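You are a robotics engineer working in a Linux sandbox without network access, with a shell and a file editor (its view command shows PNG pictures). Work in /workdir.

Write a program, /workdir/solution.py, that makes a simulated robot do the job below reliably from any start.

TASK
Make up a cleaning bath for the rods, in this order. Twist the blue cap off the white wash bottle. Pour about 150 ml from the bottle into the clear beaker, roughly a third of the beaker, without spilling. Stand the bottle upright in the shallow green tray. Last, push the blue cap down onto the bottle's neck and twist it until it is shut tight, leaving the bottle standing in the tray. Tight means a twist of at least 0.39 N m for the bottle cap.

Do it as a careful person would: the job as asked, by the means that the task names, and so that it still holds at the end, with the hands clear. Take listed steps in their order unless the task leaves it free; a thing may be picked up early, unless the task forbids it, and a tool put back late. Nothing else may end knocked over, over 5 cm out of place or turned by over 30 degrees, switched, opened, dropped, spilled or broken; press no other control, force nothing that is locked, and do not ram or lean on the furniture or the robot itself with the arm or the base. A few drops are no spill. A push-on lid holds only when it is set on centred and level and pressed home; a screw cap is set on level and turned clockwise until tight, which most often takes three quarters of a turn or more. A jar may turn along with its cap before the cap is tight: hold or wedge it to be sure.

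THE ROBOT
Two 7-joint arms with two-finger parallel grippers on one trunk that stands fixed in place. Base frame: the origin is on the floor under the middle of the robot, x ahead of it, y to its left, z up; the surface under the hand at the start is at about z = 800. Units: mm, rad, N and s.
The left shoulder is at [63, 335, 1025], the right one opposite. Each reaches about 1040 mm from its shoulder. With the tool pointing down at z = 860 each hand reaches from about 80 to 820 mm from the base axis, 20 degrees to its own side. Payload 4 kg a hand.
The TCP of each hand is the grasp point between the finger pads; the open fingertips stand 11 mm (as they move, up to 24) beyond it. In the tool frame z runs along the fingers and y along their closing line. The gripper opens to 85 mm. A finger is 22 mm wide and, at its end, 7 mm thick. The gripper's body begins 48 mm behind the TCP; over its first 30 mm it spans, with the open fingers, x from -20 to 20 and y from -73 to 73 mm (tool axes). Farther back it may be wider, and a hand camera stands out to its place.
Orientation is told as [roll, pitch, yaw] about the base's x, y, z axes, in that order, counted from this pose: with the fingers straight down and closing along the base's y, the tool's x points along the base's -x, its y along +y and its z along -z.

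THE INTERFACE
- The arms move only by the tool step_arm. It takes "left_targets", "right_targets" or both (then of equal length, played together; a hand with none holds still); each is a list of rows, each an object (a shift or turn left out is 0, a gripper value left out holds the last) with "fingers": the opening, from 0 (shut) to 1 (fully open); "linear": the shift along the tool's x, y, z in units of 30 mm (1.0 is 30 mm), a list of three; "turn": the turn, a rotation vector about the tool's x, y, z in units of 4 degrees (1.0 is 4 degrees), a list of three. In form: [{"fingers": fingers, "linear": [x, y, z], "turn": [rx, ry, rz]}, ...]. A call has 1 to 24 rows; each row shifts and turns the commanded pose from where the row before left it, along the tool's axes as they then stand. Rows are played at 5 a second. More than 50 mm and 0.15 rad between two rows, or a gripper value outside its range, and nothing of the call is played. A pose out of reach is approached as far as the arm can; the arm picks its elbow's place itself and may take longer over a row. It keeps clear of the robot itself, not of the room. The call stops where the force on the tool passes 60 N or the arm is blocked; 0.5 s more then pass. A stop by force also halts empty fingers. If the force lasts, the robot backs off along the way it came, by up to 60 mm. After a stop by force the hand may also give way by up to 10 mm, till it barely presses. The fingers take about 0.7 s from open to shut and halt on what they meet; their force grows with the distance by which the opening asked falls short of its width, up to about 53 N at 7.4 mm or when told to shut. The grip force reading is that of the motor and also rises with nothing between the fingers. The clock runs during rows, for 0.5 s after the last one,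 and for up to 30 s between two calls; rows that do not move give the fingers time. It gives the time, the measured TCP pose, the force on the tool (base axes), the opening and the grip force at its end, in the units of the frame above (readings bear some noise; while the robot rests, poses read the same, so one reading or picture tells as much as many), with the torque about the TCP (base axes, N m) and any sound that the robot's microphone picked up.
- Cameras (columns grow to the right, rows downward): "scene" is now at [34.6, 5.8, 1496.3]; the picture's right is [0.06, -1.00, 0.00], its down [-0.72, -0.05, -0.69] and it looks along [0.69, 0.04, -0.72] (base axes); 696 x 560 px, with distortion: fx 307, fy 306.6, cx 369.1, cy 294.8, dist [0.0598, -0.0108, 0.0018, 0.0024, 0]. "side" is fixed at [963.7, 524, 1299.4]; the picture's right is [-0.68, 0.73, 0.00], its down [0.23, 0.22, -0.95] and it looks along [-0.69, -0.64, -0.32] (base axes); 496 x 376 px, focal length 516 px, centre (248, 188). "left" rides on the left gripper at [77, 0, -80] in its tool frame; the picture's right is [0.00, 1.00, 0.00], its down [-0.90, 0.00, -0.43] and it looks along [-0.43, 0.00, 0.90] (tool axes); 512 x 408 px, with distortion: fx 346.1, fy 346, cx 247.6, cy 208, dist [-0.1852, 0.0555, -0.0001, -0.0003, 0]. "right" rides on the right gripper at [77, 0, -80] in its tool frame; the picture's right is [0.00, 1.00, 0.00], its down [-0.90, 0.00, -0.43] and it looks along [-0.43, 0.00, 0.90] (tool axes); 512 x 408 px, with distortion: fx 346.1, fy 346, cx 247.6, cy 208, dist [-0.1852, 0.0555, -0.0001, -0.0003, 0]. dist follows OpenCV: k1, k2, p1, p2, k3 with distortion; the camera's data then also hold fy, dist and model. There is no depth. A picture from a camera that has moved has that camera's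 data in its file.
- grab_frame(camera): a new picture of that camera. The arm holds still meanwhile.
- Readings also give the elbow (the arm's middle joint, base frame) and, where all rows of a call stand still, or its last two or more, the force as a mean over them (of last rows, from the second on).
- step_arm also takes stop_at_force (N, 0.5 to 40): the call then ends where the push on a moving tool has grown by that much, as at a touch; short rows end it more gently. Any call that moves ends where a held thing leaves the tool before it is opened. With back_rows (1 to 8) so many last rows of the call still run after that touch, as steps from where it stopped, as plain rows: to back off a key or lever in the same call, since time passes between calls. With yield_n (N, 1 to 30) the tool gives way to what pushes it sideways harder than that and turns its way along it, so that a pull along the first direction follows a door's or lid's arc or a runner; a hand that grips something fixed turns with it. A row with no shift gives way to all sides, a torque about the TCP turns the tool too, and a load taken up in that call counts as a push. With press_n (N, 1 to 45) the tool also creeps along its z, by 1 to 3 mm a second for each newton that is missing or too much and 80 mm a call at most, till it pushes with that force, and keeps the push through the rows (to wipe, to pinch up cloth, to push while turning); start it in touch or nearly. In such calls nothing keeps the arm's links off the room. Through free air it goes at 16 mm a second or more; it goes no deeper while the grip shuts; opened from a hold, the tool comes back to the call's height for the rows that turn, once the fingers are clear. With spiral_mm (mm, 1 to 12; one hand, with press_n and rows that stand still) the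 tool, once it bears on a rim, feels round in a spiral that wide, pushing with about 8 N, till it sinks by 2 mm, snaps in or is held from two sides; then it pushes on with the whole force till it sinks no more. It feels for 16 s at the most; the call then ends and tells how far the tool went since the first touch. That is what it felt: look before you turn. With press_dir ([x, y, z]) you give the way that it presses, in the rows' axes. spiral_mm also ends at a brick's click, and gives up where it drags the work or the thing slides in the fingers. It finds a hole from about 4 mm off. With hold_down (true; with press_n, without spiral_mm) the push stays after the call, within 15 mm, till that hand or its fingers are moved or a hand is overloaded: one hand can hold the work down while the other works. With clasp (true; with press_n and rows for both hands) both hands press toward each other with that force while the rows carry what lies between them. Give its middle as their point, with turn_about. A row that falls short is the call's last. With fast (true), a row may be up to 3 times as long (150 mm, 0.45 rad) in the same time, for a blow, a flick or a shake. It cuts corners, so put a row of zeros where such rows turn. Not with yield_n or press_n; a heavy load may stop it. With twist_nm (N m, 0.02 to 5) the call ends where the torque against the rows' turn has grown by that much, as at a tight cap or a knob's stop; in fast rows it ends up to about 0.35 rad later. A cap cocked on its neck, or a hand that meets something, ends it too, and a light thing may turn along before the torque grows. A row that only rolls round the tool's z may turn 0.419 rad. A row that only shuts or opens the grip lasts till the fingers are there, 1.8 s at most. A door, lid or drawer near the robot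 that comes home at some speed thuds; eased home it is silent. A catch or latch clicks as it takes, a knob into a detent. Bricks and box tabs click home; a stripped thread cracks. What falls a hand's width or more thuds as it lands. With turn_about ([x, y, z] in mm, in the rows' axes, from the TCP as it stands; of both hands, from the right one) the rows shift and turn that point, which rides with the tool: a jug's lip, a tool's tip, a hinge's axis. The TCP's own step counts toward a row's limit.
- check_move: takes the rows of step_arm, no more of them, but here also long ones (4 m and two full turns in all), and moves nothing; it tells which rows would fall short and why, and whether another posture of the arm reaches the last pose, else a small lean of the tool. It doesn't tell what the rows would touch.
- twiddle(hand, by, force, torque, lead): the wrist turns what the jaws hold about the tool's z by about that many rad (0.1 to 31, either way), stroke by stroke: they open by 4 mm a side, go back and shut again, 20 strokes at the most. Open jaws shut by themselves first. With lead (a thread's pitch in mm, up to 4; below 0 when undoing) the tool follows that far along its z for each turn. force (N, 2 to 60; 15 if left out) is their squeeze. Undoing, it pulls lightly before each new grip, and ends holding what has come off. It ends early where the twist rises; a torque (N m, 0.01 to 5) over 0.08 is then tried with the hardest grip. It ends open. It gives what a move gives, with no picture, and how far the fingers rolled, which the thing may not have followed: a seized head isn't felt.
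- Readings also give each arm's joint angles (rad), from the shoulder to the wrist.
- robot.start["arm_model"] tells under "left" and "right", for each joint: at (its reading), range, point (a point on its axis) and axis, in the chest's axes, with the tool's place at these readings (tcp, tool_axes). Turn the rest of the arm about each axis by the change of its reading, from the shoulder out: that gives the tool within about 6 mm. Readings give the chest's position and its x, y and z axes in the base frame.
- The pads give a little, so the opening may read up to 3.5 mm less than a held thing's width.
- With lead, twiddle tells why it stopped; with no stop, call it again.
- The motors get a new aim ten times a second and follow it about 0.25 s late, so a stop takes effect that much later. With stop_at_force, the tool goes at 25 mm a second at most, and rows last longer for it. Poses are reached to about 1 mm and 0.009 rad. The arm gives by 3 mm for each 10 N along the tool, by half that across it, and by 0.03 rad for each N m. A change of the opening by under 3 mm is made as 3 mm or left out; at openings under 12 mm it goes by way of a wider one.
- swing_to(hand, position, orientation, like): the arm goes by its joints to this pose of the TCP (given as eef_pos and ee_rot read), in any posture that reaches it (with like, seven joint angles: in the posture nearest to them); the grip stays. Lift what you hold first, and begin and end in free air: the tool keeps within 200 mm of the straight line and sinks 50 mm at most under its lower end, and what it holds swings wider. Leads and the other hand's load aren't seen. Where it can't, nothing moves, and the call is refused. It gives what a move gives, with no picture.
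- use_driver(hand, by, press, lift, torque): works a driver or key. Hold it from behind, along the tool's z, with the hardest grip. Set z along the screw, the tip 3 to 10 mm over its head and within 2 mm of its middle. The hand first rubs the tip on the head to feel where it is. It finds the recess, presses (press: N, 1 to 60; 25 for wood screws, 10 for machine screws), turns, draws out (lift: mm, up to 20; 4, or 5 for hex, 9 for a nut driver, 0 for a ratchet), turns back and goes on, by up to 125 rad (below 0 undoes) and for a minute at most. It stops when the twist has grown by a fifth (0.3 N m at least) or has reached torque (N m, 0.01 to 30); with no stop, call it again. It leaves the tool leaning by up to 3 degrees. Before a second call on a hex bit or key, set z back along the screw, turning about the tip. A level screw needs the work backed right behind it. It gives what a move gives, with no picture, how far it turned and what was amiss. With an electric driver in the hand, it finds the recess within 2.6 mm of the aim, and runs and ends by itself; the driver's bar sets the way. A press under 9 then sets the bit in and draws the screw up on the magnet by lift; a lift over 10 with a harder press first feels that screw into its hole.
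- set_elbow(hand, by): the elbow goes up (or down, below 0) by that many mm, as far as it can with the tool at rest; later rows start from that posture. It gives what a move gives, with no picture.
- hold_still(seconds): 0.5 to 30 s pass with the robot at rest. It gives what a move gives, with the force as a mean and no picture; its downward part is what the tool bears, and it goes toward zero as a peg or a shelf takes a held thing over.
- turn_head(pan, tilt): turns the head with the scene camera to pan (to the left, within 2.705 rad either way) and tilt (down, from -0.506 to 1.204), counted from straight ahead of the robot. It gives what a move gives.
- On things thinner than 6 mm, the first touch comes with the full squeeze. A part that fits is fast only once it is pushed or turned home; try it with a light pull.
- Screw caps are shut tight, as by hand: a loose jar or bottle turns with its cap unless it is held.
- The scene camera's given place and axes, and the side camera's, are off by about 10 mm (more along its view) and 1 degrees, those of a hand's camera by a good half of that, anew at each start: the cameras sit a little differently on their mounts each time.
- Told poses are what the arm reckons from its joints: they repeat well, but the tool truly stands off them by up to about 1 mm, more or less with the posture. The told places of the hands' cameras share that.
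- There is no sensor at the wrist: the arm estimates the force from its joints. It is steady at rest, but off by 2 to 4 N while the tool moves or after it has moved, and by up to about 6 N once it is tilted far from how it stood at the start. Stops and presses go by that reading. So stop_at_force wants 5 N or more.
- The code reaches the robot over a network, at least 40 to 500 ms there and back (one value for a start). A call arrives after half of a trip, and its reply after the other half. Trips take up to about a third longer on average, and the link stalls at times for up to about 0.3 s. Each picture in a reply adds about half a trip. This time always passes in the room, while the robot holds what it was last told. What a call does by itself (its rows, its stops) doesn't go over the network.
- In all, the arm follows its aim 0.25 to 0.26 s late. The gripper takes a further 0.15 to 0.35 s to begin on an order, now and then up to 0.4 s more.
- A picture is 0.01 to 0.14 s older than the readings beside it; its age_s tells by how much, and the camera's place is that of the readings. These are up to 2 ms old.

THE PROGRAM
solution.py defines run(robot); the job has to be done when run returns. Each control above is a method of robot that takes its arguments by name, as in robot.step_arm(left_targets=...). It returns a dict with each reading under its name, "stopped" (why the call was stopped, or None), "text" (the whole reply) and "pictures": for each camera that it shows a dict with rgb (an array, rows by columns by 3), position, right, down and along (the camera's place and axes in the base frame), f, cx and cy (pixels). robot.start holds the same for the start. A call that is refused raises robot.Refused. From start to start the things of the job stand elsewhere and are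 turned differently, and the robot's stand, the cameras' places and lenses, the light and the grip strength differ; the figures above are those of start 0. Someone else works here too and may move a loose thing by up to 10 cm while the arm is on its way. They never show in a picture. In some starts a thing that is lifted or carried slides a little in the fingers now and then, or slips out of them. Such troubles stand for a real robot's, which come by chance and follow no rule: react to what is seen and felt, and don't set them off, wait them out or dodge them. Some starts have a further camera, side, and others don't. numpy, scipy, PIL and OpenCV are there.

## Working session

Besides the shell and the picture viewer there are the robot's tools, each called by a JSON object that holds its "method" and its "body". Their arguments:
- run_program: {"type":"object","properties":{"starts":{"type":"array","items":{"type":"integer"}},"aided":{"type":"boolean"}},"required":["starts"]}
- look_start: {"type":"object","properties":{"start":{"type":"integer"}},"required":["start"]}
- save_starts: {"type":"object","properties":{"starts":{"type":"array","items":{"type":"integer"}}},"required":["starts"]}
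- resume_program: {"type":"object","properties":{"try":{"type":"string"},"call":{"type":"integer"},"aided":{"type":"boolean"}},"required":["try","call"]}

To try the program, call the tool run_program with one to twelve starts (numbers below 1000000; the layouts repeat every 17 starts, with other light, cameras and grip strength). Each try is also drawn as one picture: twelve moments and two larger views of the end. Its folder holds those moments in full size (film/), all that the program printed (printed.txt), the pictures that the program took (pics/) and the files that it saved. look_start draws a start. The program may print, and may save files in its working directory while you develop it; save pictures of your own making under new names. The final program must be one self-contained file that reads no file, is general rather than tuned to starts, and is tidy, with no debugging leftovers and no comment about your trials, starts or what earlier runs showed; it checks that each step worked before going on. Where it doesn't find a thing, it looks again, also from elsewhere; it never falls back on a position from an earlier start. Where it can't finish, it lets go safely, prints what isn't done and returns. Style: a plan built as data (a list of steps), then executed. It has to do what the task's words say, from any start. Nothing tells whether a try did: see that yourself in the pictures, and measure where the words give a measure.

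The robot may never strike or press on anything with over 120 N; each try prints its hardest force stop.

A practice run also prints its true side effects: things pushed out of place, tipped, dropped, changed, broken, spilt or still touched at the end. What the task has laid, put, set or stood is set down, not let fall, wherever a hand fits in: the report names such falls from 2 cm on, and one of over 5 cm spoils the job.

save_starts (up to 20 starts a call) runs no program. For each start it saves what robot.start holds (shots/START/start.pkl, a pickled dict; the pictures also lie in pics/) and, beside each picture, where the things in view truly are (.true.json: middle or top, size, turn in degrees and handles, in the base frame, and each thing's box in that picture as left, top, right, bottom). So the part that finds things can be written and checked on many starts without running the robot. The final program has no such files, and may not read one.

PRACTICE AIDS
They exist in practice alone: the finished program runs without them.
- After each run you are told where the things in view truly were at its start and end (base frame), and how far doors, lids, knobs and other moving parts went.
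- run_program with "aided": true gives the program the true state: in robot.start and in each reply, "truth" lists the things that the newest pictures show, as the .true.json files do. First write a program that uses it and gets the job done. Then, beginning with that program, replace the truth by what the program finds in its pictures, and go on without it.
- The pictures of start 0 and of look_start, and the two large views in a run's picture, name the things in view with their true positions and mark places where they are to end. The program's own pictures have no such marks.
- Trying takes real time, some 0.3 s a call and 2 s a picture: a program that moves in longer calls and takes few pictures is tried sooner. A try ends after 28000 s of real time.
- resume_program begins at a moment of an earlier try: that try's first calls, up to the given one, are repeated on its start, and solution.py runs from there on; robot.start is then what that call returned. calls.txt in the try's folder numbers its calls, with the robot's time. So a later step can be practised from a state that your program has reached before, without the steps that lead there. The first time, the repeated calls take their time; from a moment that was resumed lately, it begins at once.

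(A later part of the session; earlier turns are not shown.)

View /workdir/pics/m0.png

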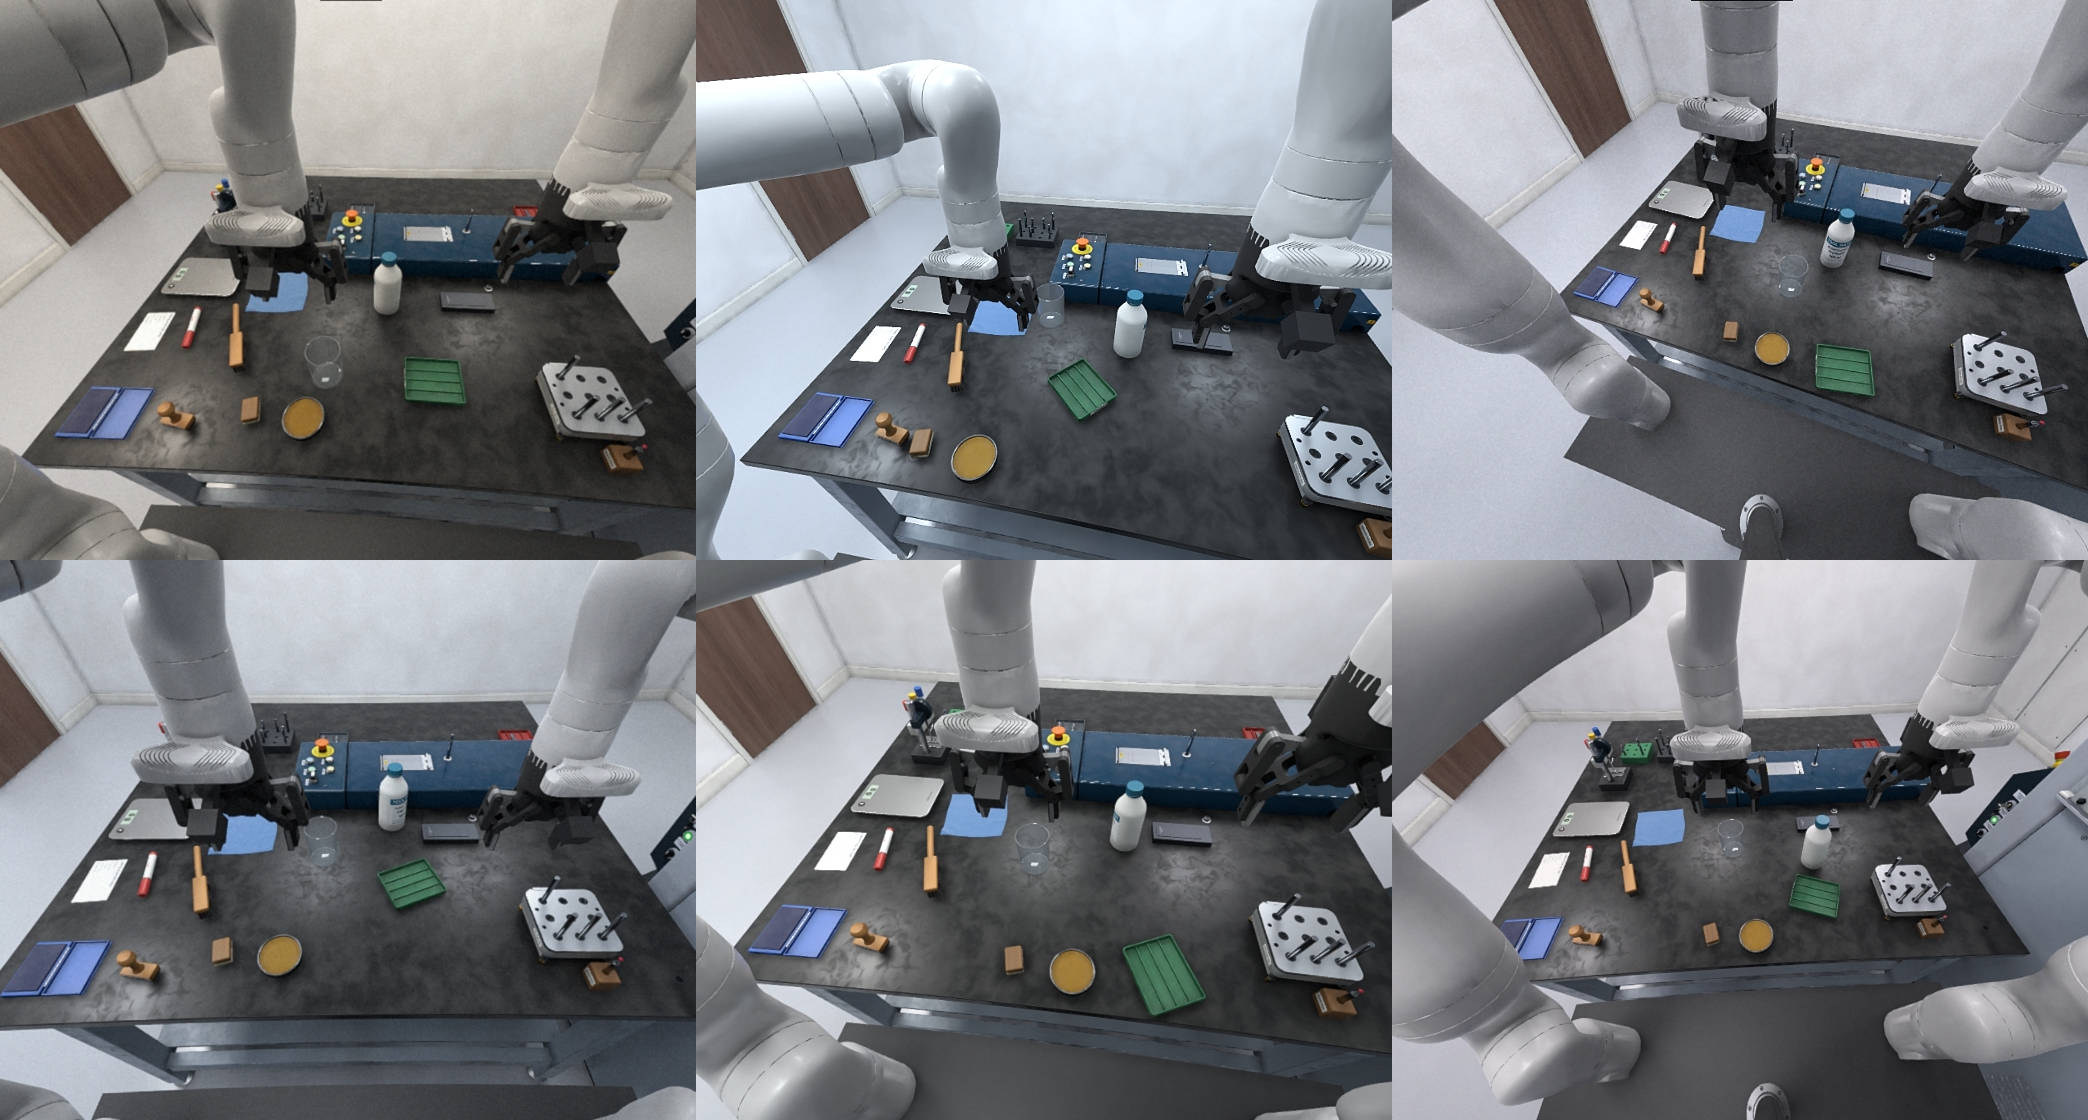

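View /workdir/pics/m1.png

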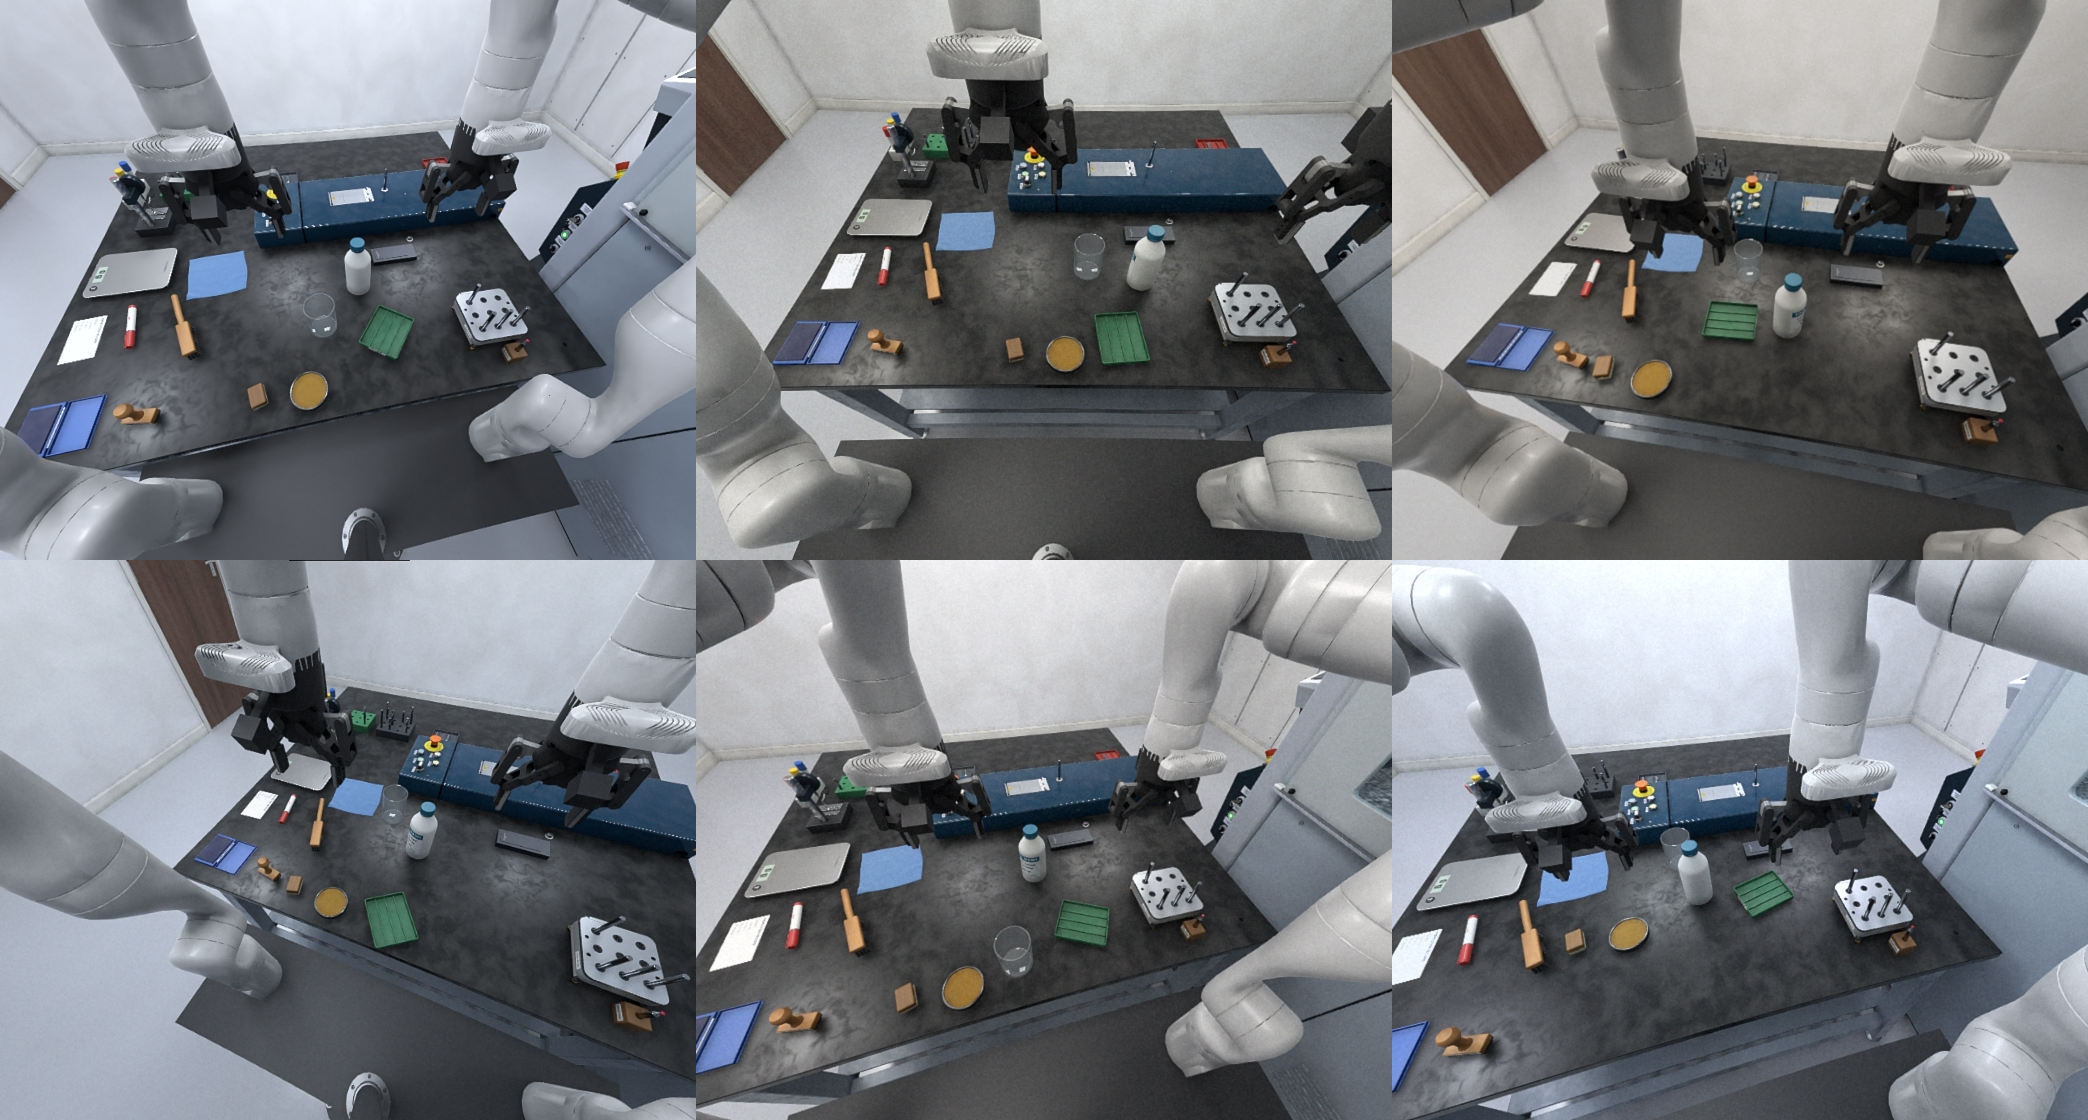

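View /workdir/pics/m2.png

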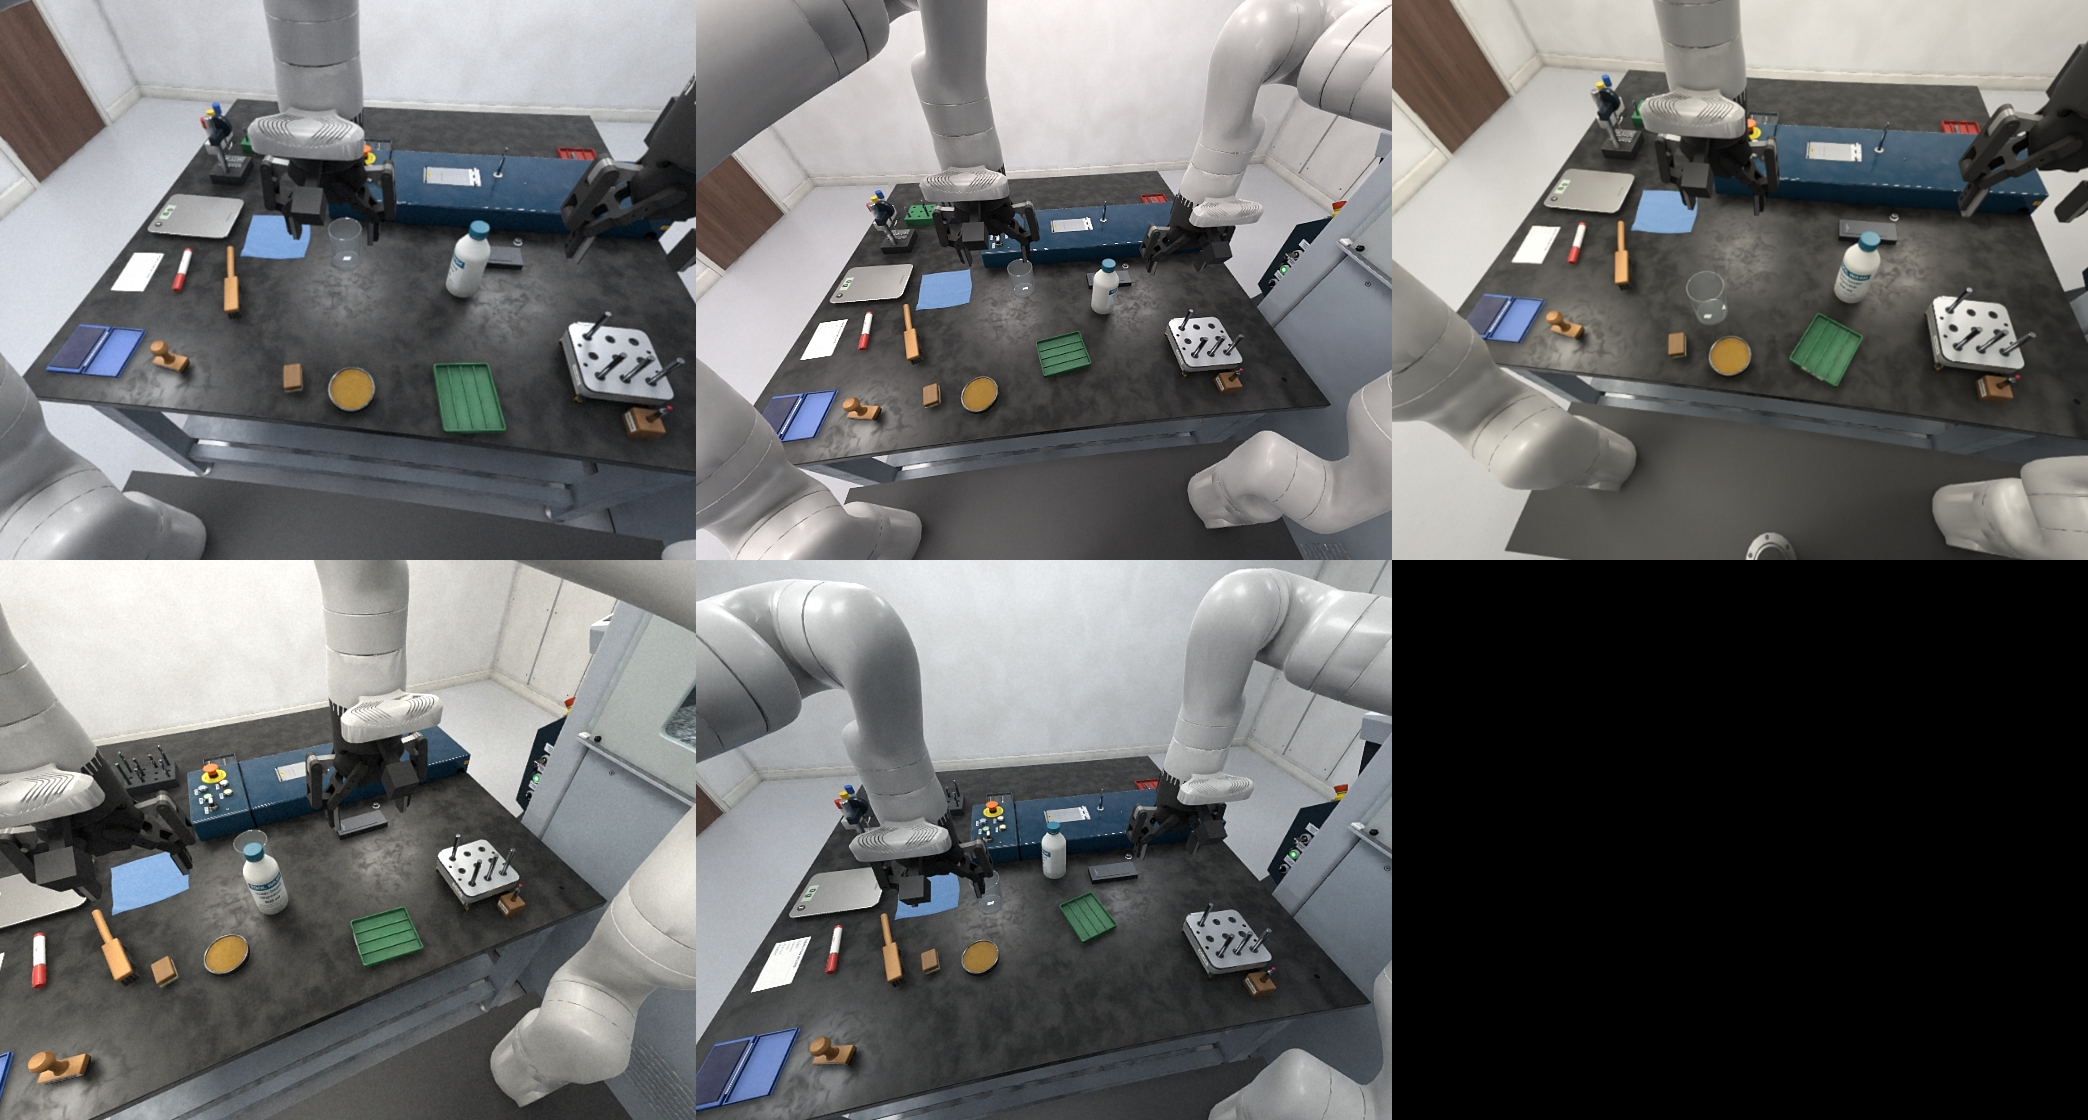

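```bash
cd /workdir; python3 -c "
from PIL import Image
import numpy as np
W=Image.new('RGB',(496*4,376*3))
for i in range(12):
    W.paste(Image.open(f'shots/{i}/pics/000_side.png'),((i%4)*496,(i//4)*376))
W.save('pics/side.png')
"
python3 - <<'E'
import pickle
for s in range(17):
    d=pickle.load(open(f'/workdir/shots/{s}/start.pkl','rb'))
    P=d['pictures']
    print(s,[(c,P[c]['f'],P[c]['rgb'].shape[:2],list(P[c].get('dist',[]))[:2] and [float(x) for x in P[c]['dist'][:2]],P[c].get('model')) for c in ('scene','left','right')], P['side']['position'], d['left_joint angles'], d['right_joint angles'])
E
```

```text
0 [('scene', 307.0, (560, 696), [0.0598, -0.0108], 'radial'), ('left', 346.1, (408, 512), [-0.1852, 0.0555], 'radial'), ('right', 346.1, (408, 512), [-0.1852, 0.0555], 'radial')] [ 963.7  524.  1299.4] [0.524, 0.082, -0.059, 1.381, 0.005, 1.681, 2.56] [-0.401, 0.229, -0.953, 1.304, 0.187, 1.702, 2.627]
1 [('scene', 336.5, (560, 696), [0.0598, -0.0108], 'radial'), ('left', 346.1, (408, 512), [-0.1852, 0.0555], 'radial'), ('right', 346.1, (408, 512), [-0.1852, 0.0555], 'radial')] [1275.7   49.9 1292. ] [-0.494, 0.333, -1.189, 1.426, 0.307, 1.585, 2.471] [0.565, 0.089, -0.01, 1.271, 0.0, 1.78, 2.567]
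2 [('scene', 265.5, (560, 696), [0.0598, -0.0108], 'radial'), ('left', 346.1, (408, 512), [-0.1852, 0.0555], 'radial'), ('right', 346.1, (408, 512), [-0.1852, 0.0555], 'radial')] [1151.9  715.1 1399.4] [0.358, 0.059, -0.206, 1.328, 0.012, 1.758, 2.581] [0.007, 0.274, -0.583, 1.344, 0.15, 1.567, 2.567]
3 [('scene', 349.3, (560, 696), [0.0598, -0.0108], 'radial'), ('left', 346.1, (408, 512), [-0.1852, 0.0555], 'radial'), ('right', 346.1, (408, 512), [-0.1852, 0.0555], 'radial')] [1044.8 -558.2 1303.4] [0.56, 0.082, -0.019, 1.353, 0.002, 1.707, 2.564] [-0.742, 0.44, -1.555, 1.496, 0.44, 1.632, 2.36]
4 [('scene', 336.1, (560, 696), [0.0598, -0.0108], 'radial'), ('left', 346.1, (408, 512), [-0.1852, 0.0555], 'radial'), ('right', 346.1, (408, 512), [-0.1852, 0.0555], 'radial')] [ 319.4  755.3 1184.4] [0.44, 0.147, -0.227, 1.312, 0.033, 1.686, 2.48] [1.939, -0.208, 1.166, 1.335, 0.201, 1.881, 2.423]
5 [('scene', 260.4, (560, 696), [0.0598, -0.0108], 'radial'), ('left', 346.1, (408, 512), [-0.1852, 0.0555], 'radial'), ('right', 346.1, (408, 512), [-0.1852, 0.0555], 'radial')] [ 960.1  356.5 1321.7] [0.731, 0.269, 0.005, 1.091, 0.0, 1.78, 2.416] [0.096, 0.044, -0.127, 1.379, 0.005, 1.719, 2.922]
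6 [('scene', 270.4, (560, 696), [0.0598, -0.0108], 'radial'), ('left', 346.1, (408, 512), [-0.1852, 0.0555], 'radial'), ('right', 346.1, (408, 512), [-0.1852, 0.0555], 'radial')] [ 877.9  327.5 1297.4] [0.483, 0.182, -0.209, 1.166, 0.038, 1.799, 2.459] [-0.859, 0.349, -1.573, 1.367, 0.358, 1.763, 2.499]
7 [('scene', 305.9, (560, 696), [0.0598, -0.0108], 'radial'), ('left', 346.1, (408, 512), [-0.1852, 0.0555], 'radial'), ('right', 346.1, (408, 512), [-0.1852, 0.0555], 'radial')] [ 601.4  547.7 1206.2] [0.731, 0.337, -0.014, 0.806, 0.005, 1.997, 2.4] [1.464, -0.37, 0.922, 1.456, 0.311, 1.899, 2.667]
8 [('scene', 303.7, (560, 696), [0.0598, -0.0108], 'radial'), ('left', 346.1, (408, 512), [-0.1852, 0.0555], 'radial'), ('right', 346.1, (408, 512), [-0.1852, 0.0555], 'radial')] [ 449.1 1053.1 1470.8] [0.311, 0.03, -0.223, 1.426, 0.005, 1.688, 2.606] [0.618, 0.161, -0.019, 1.19, 0.005, 1.789, 2.505]
9 [('scene', 266.5, (560, 696), [0.0598, -0.0108], 'radial'), ('left', 346.1, (408, 512), [-0.1852, 0.0555], 'radial'), ('right', 346.1, (408, 512), [-0.1852, 0.0555], 'radial')] [ 831.8  688.6 1318.6] [1.274, -0.162, 0.691, 1.37, 0.108, 1.895, 2.587] [0.625, 0.195, -0.044, 1.122, 0.009, 1.822, 2.475]
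10 [('scene', 279.0, (560, 696), [0.0598, -0.0108], 'radial'), ('left', 346.1, (408, 512), [-0.1852, 0.0555], 'radial'), ('right', 346.1, (408, 512), [-0.1852, 0.0555], 'radial')] [1099.6 -270.7 1248. ] [0.686, 0.243, -0.026, 1.11, 0.005, 1.789, 2.435] [1.833, -0.3, 1.279, 1.553, 0.291, 1.67, 2.606]
11 [('scene', 305.1, (560, 696), [0.0598, -0.0108], 'radial'), ('left', 346.1, (408, 512), [-0.1852, 0.0555], 'radial'), ('right', 346.1, (408, 512), [-0.1852, 0.0555], 'radial')] [ 827.3 -709.7 1254.2] [0.087, 0.302, -0.538, 1.302, 0.152, 1.578, 2.539] [0.443, 0.014, -0.075, 1.408, 0.002, 1.719, 2.623]
12 [('scene', 360.8, (560, 696), [0.0598, -0.0108], 'radial'), ('left', 346.1, (408, 512), [-0.1852, 0.0555], 'radial'), ('right', 346.1, (408, 512), [-0.1852, 0.0555], 'radial')] [ 722.5  719.3 1244.8] [0.499, 0.201, -0.222, 1.194, 0.045, 1.752, 2.435] [1.641, -0.145, 0.997, 1.332, 0.129, 1.887, 2.532]
13 [('scene', 273.3, (560, 696), [0.0598, -0.0108], 'radial'), ('left', 346.1, (408, 512), [-0.1852, 0.0555], 'radial'), ('right', 346.1, (408, 512), [-0.1852, 0.0555], 'radial')] [1189.5  756.9 1301.7] [0.696, 0.25, -0.003, 1.045, 0.0, 1.848, 2.442] [-0.731, 0.105, -1.047, 1.485, 0.091, 1.604, 2.831]
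14 [('scene', 329.1, (560, 696), [0.0598, -0.0108], 'radial'), ('left', 346.1, (408, 512), [-0.1852, 0.0555], 'radial'), ('right', 346.1, (408, 512), [-0.1852, 0.0555], 'radial')] [1271.3  472.4 1301. ] [0.431, 0.136, -0.225, 1.316, 0.031, 1.693, 2.487] [1.662, -0.136, 1.025, 1.311, 0.122, 1.901, 2.539]
15 [('scene', 336.7, (560, 696), [0.0598, -0.0108], 'radial'), ('left', 346.1, (408, 512), [-0.1852, 0.0555], 'radial'), ('right', 346.1, (408, 512), [-0.1852, 0.0555], 'radial')] [ 884.8 -662.1 1306.3] [0.419, 0.136, -0.234, 1.269, 0.031, 1.74, 2.496] [0.567, 0.052, 0.026, 1.302, -0.002, 1.785, 2.599]
16 [('scene', 303.2, (560, 696), [0.0598, -0.0108], 'radial'), ('left', 346.1, (408, 512), [-0.1852, 0.0555], 'radial'), ('right', 346.1, (408, 512), [-0.1852, 0.0555], 'radial')] [ 954.4 -633.7 1144.2] [0.592, 0.131, -0.035, 1.342, 0.005, 1.669, 2.515] [-0.829, 0.358, -1.555, 1.372, 0.367, 1.751, 2.482]
```

View /workdir/pics/side.png

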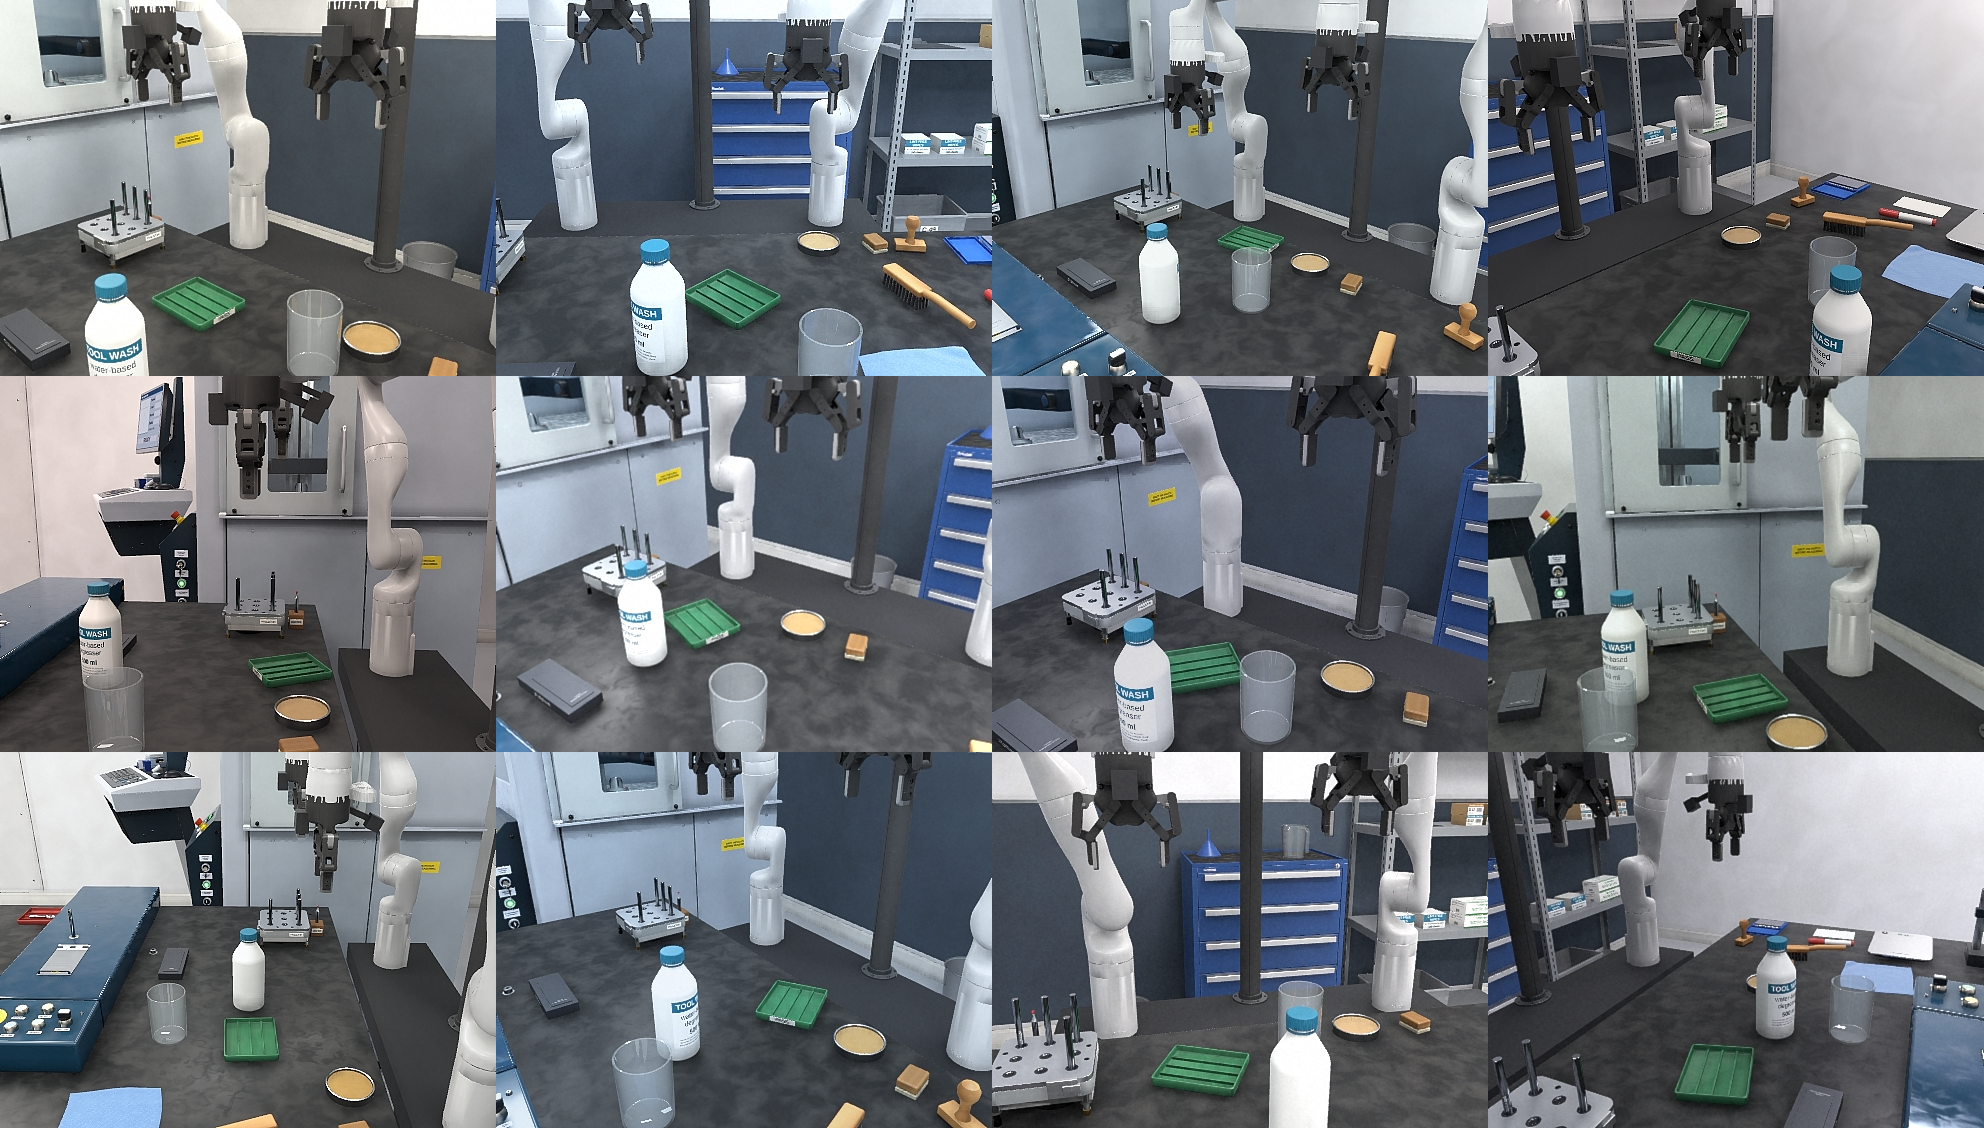

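```bash
mkdir -p /workdir/dev; cd /workdir/dev; cat > kin.py <<'E'
import math
import numpy as np
import cv2
from scipy.spatial.transform import Rotation

UP = np.array([0.0, 0.0, 1.0])
TOOL_DOWN = np.diag([-1.0, 1.0, -1.0])

def unit(v):
    v = np.asarray(v, float)
    return v / max(np.linalg.norm(v), 1e-9)

def rot(vector):
    return cv2.Rodrigues(np.asarray(vector, float))[0]

def rotvec(R):
    return Rotation.from_matrix(R).as_rotvec()

def from_rpy(rpy):
    return Rotation.from_euler("xyz", rpy).as_matrix() @ TOOL_DOWN

def to_rpy(R):
    return Rotation.from_matrix(R @ TOOL_DOWN.T).as_euler("xyz")

def aimed(yaw, dip):
    """Tool axes for fingers that point toward yaw and dip below level, camera underneath."""
    return rot(UP * yaw) @ rot([0, dip - math.pi / 2, 0]) @ TOOL_DOWN

class Arm:
    def __init__(self, model, chest):
        self.at = np.array(model["at"]); self.lo, self.hi = np.array(model["range"]).T
        self.points = np.array(model["point"]) + chest
        self.axes = np.array([unit(a) for a in model["axis"]])
        self.tcp = np.array(model["tcp"]) + chest
        u, _, vt = np.linalg.svd(np.array(model["tool_axes"]).T)
        self.tool = u @ vt
    def fk(self, q):
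        R, t = np.eye(3), np.zeros(3)
        P, A = np.empty((7, 3)), np.empty((7, 3))
        for i in range(7):
            P[i], A[i] = R @ self.points[i] + t, R @ self.axes[i]
            R = R @ rot(self.axes[i] * (q[i] - self.at[i]))
            t = P[i] - R @ self.points[i]
        return R @ self.tcp + t, R @ self.tool, P, A
    def ik(self, p, R, q, n=40, wrap=False):
        q = np.array(q, float)
        for _ in range(n):
            pp, RR, P, A = self.fk(q)
            e = np.r_[(p - pp) / 300, cv2.Rodrigues(R @ RR.T)[0].ravel()]
            if e @ e < 1e-6: return q
            J = np.vstack([np.cross(A, pp - P).T / 300, A.T])
            dq = J.T @ np.linalg.solve(J @ J.T + 1e-3 * np.eye(6), e)
            q += dq * min(1, 0.5 / np.abs(dq).max())
            if wrap: q[::2] = (q[::2] + math.pi) % (2 * math.pi) - math.pi
            q = np.clip(q, self.lo, self.hi) if not wrap else q
            q[1::2] = np.clip(q[1::2], self.lo[1::2], self.hi[1::2])
        return None
E
cat > t1.py <<'E'
import pickle, json, glob
from kin import *
np.set_printoptions(precision=2, suppress=True, linewidth=200)
d=pickle.load(open('../shots/0/start.pkl','rb'))
for h in ('left','right'):
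    A=Arm(d['arm_model'][h], np.array(d['chest position']))
    p,R,P,Ax=A.fk(np.zeros(7)); print(h,p,R,P,Ax,sep='\n')
A=Arm(d['arm_model']['left'], np.array(d['chest position']))
for pos in [(663,4,900),(423,-112,900),(294,73,900),(788,-75,900),(559,-232,900)]:
    print(pos)
    for yaw in range(-150,31,20):
        q=A.ik(np.array(pos,float),aimed(math.radians(yaw),math.radians(30)),A.at,100,True)
        print('  ',yaw,q, None if q is None else A.fk(q)[2][3])
E
python3 t1.py
```

```text
left
[  59.99  328.64 2069.34]
[[-1. -0. -0.]
 [ 0. -1. -0.]
 [-0. -0.  1.]]
[[  59.8   329.9   896.3 ]
 [  59.79  335.32 1024.7 ]
 [  59.84  341.65 1235.12]
 [  59.86  335.26 1445.5 ]
 [  59.92  328.88 1653.91]
 [  59.92  328.73 1759.84]
 [  59.99  328.58 1927.24]]
[[ 0.  0. -1.]
 [-0.  1.  0.]
 [ 0.  0.  1.]
 [-0.  1. -0.]
 [ 0.  0.  1.]
 [-0.  1.  0.]
 [-0. -0.  1.]]
right
[  59.65 -328.62 2069.28]
[[-1.  0. -0.]
 [-0. -1.  0.]
 [-0.  0.  1.]]
[[  59.8  -330.1   896.3 ]
 [  59.82 -335.52 1024.7 ]
 [  59.78 -341.83 1235.07]
 [  59.75 -335.52 1445.47]
 [  59.69 -329.08 1653.85]
 [  59.69 -328.9  1759.78]
 [  59.62 -328.7  1927.28]]
[[ 0.  0.  1.]
 [-0.  1.  0.]
 [ 0. -0. -1.]
 [-0.  1.  0.]
 [ 0. -0. -1.]
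 [-0.  1. -0.]
 [ 0. -0. -1.]]
(663, 4, 900)
   -150 None None
   -130 None None
   -110 [ 0.04  1.28 -0.26  0.63 -0.77  1.54 -1.23] [ 461.83  320.55 1148.73]
   -90 [-0.07  1.05 -0.34  1.21 -0.92  1.03 -1.12] [ 422.16  360.61 1236.49]
   -70 [-0.24  0.99 -0.67  1.58 -1.12  0.44 -0.97] [ 397.71  420.43 1258.69]
   -50 [-0.28  1.01 -0.9   1.84  0.04 -0.3  -2.3 ] [ 397.15  434.02 1253.84]
   -30 [ 0.77  0.76  0.42  1.97  0.34 -0.65  2.65] [ 274.51  131.54 1327.46]
   -10 [ 1.39  1.12  1.2   1.91  0.58 -0.46  1.6 ] [ 138.56  -42.64 1204.15]
   10 [1.15 0.89 0.53 1.66 1.42 0.49 0.79] [ 199.35   31.09 1286.15]
   30 [1.01 0.99 0.24 1.29 1.06 1.01 1.05] [ 251.03   33.51 1254.23]
(423, -112, 900)
   -150 [ 0.39  1.18 -0.25  0.84 -0.65  1.71 -0.97] [ 421.58  186.92 1185.24]
   -130 [ 0.32  0.99 -0.17  1.31 -0.88  1.34 -0.88] [ 393.67  223.42 1257.7 ]
   -110 [ 0.29  0.84 -0.16  1.69 -1.2   1.03 -0.74] [ 359.82  244.87 1307.29]
   -90 [ 0.29  0.73 -0.22  2.01 -1.72  0.78 -0.45] [ 330.27  255.07 1338.3 ]
   -70 [-0.01  0.9  -0.91  2.22  0.09 -0.57 -2.37] [ 387.42  342.41 1288.63]
   -50 [ 1.36  0.71  0.65  2.35  0.29 -0.92  2.62] [ 124.29   59.45 1340.65]
   -30 [ 1.13  0.65 -0.04  2.23  2.37  0.87  0.23] [ 172.92  100.2  1358.68]
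   -10 [ 1.3   0.72 -0.03  1.99  1.72  0.94  0.5 ] [ 139.17   63.6  1340.75]
   10 [ 1.31  0.84 -0.09  1.67  1.31  1.2   0.7 ] [ 145.61   29.32 1306.45]
   30 [ 1.29  0.99 -0.1   1.28  1.05  1.49  0.8 ] [ 160.97   -6.53 1256.38]
(294, 73, 900)
   -150 [ 0.35  0.81  0.15  1.74 -0.71  1.56 -0.33] [ 348.98  229.39 1313.44]
   -130 [ 0.39  0.75  0.39  2.   -0.97  1.5  -0.22] [ 327.83  225.67 1331.96]
   -110 [ 0.53  0.75  0.73  2.28 -1.22  1.58 -0.06] [ 314.15  188.37 1328.69]
   -90 None None
   -70 None None
   -50 None None
   -30 None None
   -10 None None
   10 [ 1.15  0.79 -0.73  2.31  1.3   1.57  0.03] [ 188.     63.23 1324.01]
   30 [ 1.2   0.79 -0.52  2.04  1.06  1.55  0.16] [ 172.65   56.76 1324.33]
(788, -75, 900)
   -150 None None
   -130 None None
   -110 None None
   -90 None None
   -70 [-0.04  1.26 -0.8   0.93 -0.34  0.57 -1.73] [ 457.8   352.94 1159.63]
   -50 [-0.02  1.14 -0.78  1.27  0.14  0.01 -2.46] [ 439.85  343.26 1205.03]
   -30 [ 0.59  0.94  0.17  1.41  0.37 -0.27  2.68] [ 345.78  145.32 1272.18]
   -10 [ 1.03  1.08  0.77  1.33  0.66 -0.03  1.71] [ 258.03   12.48 1217.29]
   10 [0.94 1.12 0.41 1.   0.91 0.63 1.45] [ 290.25   26.73 1203.84]
   30 [0.84 1.45 0.25 0.17 0.79 1.33 1.65] [ 341.83   21.15 1071.96]
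(559, -232, 900)
   -150 None None
   -130 None None
   -110 [ 0.3   1.22 -0.55  0.86 -0.62  1.05 -1.39] [ 438.54  220.2  1171.79]
   -90 [ 0.13  1.16 -0.87  1.32 -0.47  0.39 -1.54] [ 440.93  289.38 1198.6 ]
   -70 [ 0.19  1.04 -0.81  1.6   0.19 -0.16 -2.49] [ 415.38  267.73 1241.12]
   -50 [ 1.1   0.84  0.43  1.74  0.44 -0.52  2.51] [ 209.45   51.37 1302.43]
   -30 [ 1.62  1.14  1.12  1.67  0.74 -0.34  1.44] [  49.79  -54.15 1196.71]
   -10 [1.34 0.96 0.36 1.41 1.3  0.58 1.03] [ 145.74   -4.98 1264.65]
   10 [1.25 1.12 0.12 0.97 1.07 1.12 1.22] [ 184.71  -27.46 1208.53]
   30 None None
```

```bash
cd /workdir/dev; cat > exp_base.py <<'E'
import pickle
np.set_printoptions(precision=2, suppress=True, linewidth=200)
class Rig:
    def __init__(self, robot):
        self.robot = robot; self.last = robot.start; self.n = 0; self.log=[]
    def call(self, name, verbose=False, **kw):
        r = getattr(self.robot, name)(**kw)
        if 'left_eef_pos' in r: self.last = r
        self.n += 1
        if verbose: print(f'--- {self.n} {name}', list(r), list(r.get('pictures') or {})); print(r['text'])
        elif 'left_eef_pos' in r:
            print(self.n, name, r['time_s'], 'stop', r['stopped'], list(r.get('pictures') or {}), *[f"\n    {h}: {r[h+'_eef_pos']} {r[h+'_ee_rot']} F{r[h+'_contact_force']} T{r[h+'_torque']} o{r[h+'_opening']} g{r[h+'_finger_force']} q{r[h+'_joint angles']}" for h in ('left','right') if h+'_eef_pos' in r and (h+'_targets' in kw or kw.get('hand')==h or name=='hold_still')])
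        return r
    def pose(self, h):
        return np.array(self.last[h + '_eef_pos']), from_rpy(self.last[h + '_ee_rot'])
    def rows(self, h, way, step=40, turn=0.13, fingers=None):
        p0, R0 = self.pose(h); out = []
        for p1, R1 in way:
            p1=np.array(p1,float)
            w = rotvec(R0.T @ R1)
            n = max(1, math.ceil(np.linalg.norm(p1 - p0) / step), math.ceil(np.linalg.norm(w) / turn))
            for k in range(n):
                Rk = R0 @ rot(w * k / n)
                row = {'linear': (Rk.T @ (p1 - p0) / n / 30).tolist(), 'turn': (w / n / math.radians(4)).tolist()}
                if fingers is not None: row['fingers'] = fingers
                out.append(row)
            p0, R0 = p1, R1
        return out
    def go(self, h, way, step=40, turn=0.13, fingers=None, **kw):
        rows = self.rows(h, way, step, turn, fingers)
        for i in range(0, len(rows), 24):
            r = self.call('step_arm', **{h + '_targets': rows[i:i + 24]}, **kw)
            if r['stopped']: break
        p, R = self.pose(h)
        print('    err', p - way[-1][0], np.degrees(rotvec(R @ way[-1][1].T)))
        return r
    def grip(self, h, f, **kw):
        return self.call('step_arm', **{h + '_targets': [{'fingers': f}, {}, {}]}, **kw)
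    def swing(self, h, p, R, like=None, **kw):
        a = dict(hand=h, position=[float(x) for x in p], orientation=to_rpy(R).tolist())
        if like is not None: a['like'] = [float(x) for x in like]
        return self.call('swing_to', **a, **kw)
    def snap(self, cam):
        return self.call('grab_frame', camera=cam)
def truth(r, name):
    for t in r['truth']:
        if t['name'] == name and 'centre' in t: return np.array(t['centre'])
E
cat > e1.py <<'E'
def run(robot):
    g = Rig(robot); S = robot.start
    print(S['truth'])
    A = Arm(S['arm_model']['left'], np.array(S['chest position']))
    B = np.array([663., 4, 900]); 
    yaw = math.radians(-90); R = aimed(yaw, math.radians(30))
    u = np.array([math.cos(yaw), math.sin(yaw), 0])
    pre = B - 110 * u + UP * 90
    q = A.ik(pre, R, A.at, 100, True); print(q)
    rows = g.rows('left', [(pre, R)], 200, 1.0)
    g.call('check_move', verbose=True, left_targets=rows)
    g.call('check_move', verbose=True, left_targets=g.rows('left', [(pre+[500,0,0], R)], 200, 1.0))
    g.swing('left', pre, R, q, verbose=True)
    print('err', g.pose('left')[0]-pre)
    g.go('left', [(B - 90 * u, R)], verbose=True)
    g.call('grab_frame', verbose=True, camera='side')
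    g.go('left', [(B - 10 * u, R)], 20)
    g.go('left', [(B + 15 * u, R)], 5, stop_at_force=5)
    g.snap('side')
    g.go('left', [(B - 30 * u, R)], 20)
    g.go('right', [(np.array([560,-60,1120.]), TOOL_DOWN)])
    g.snap('side')
    g.call('turn_head', verbose=True, pan=0.0, tilt=0.8)
    g.call('hold_still', verbose=True, seconds=1)
E
cat kin.py exp_base.py e1.py > ../solution.py
```

```text
(no output)
```

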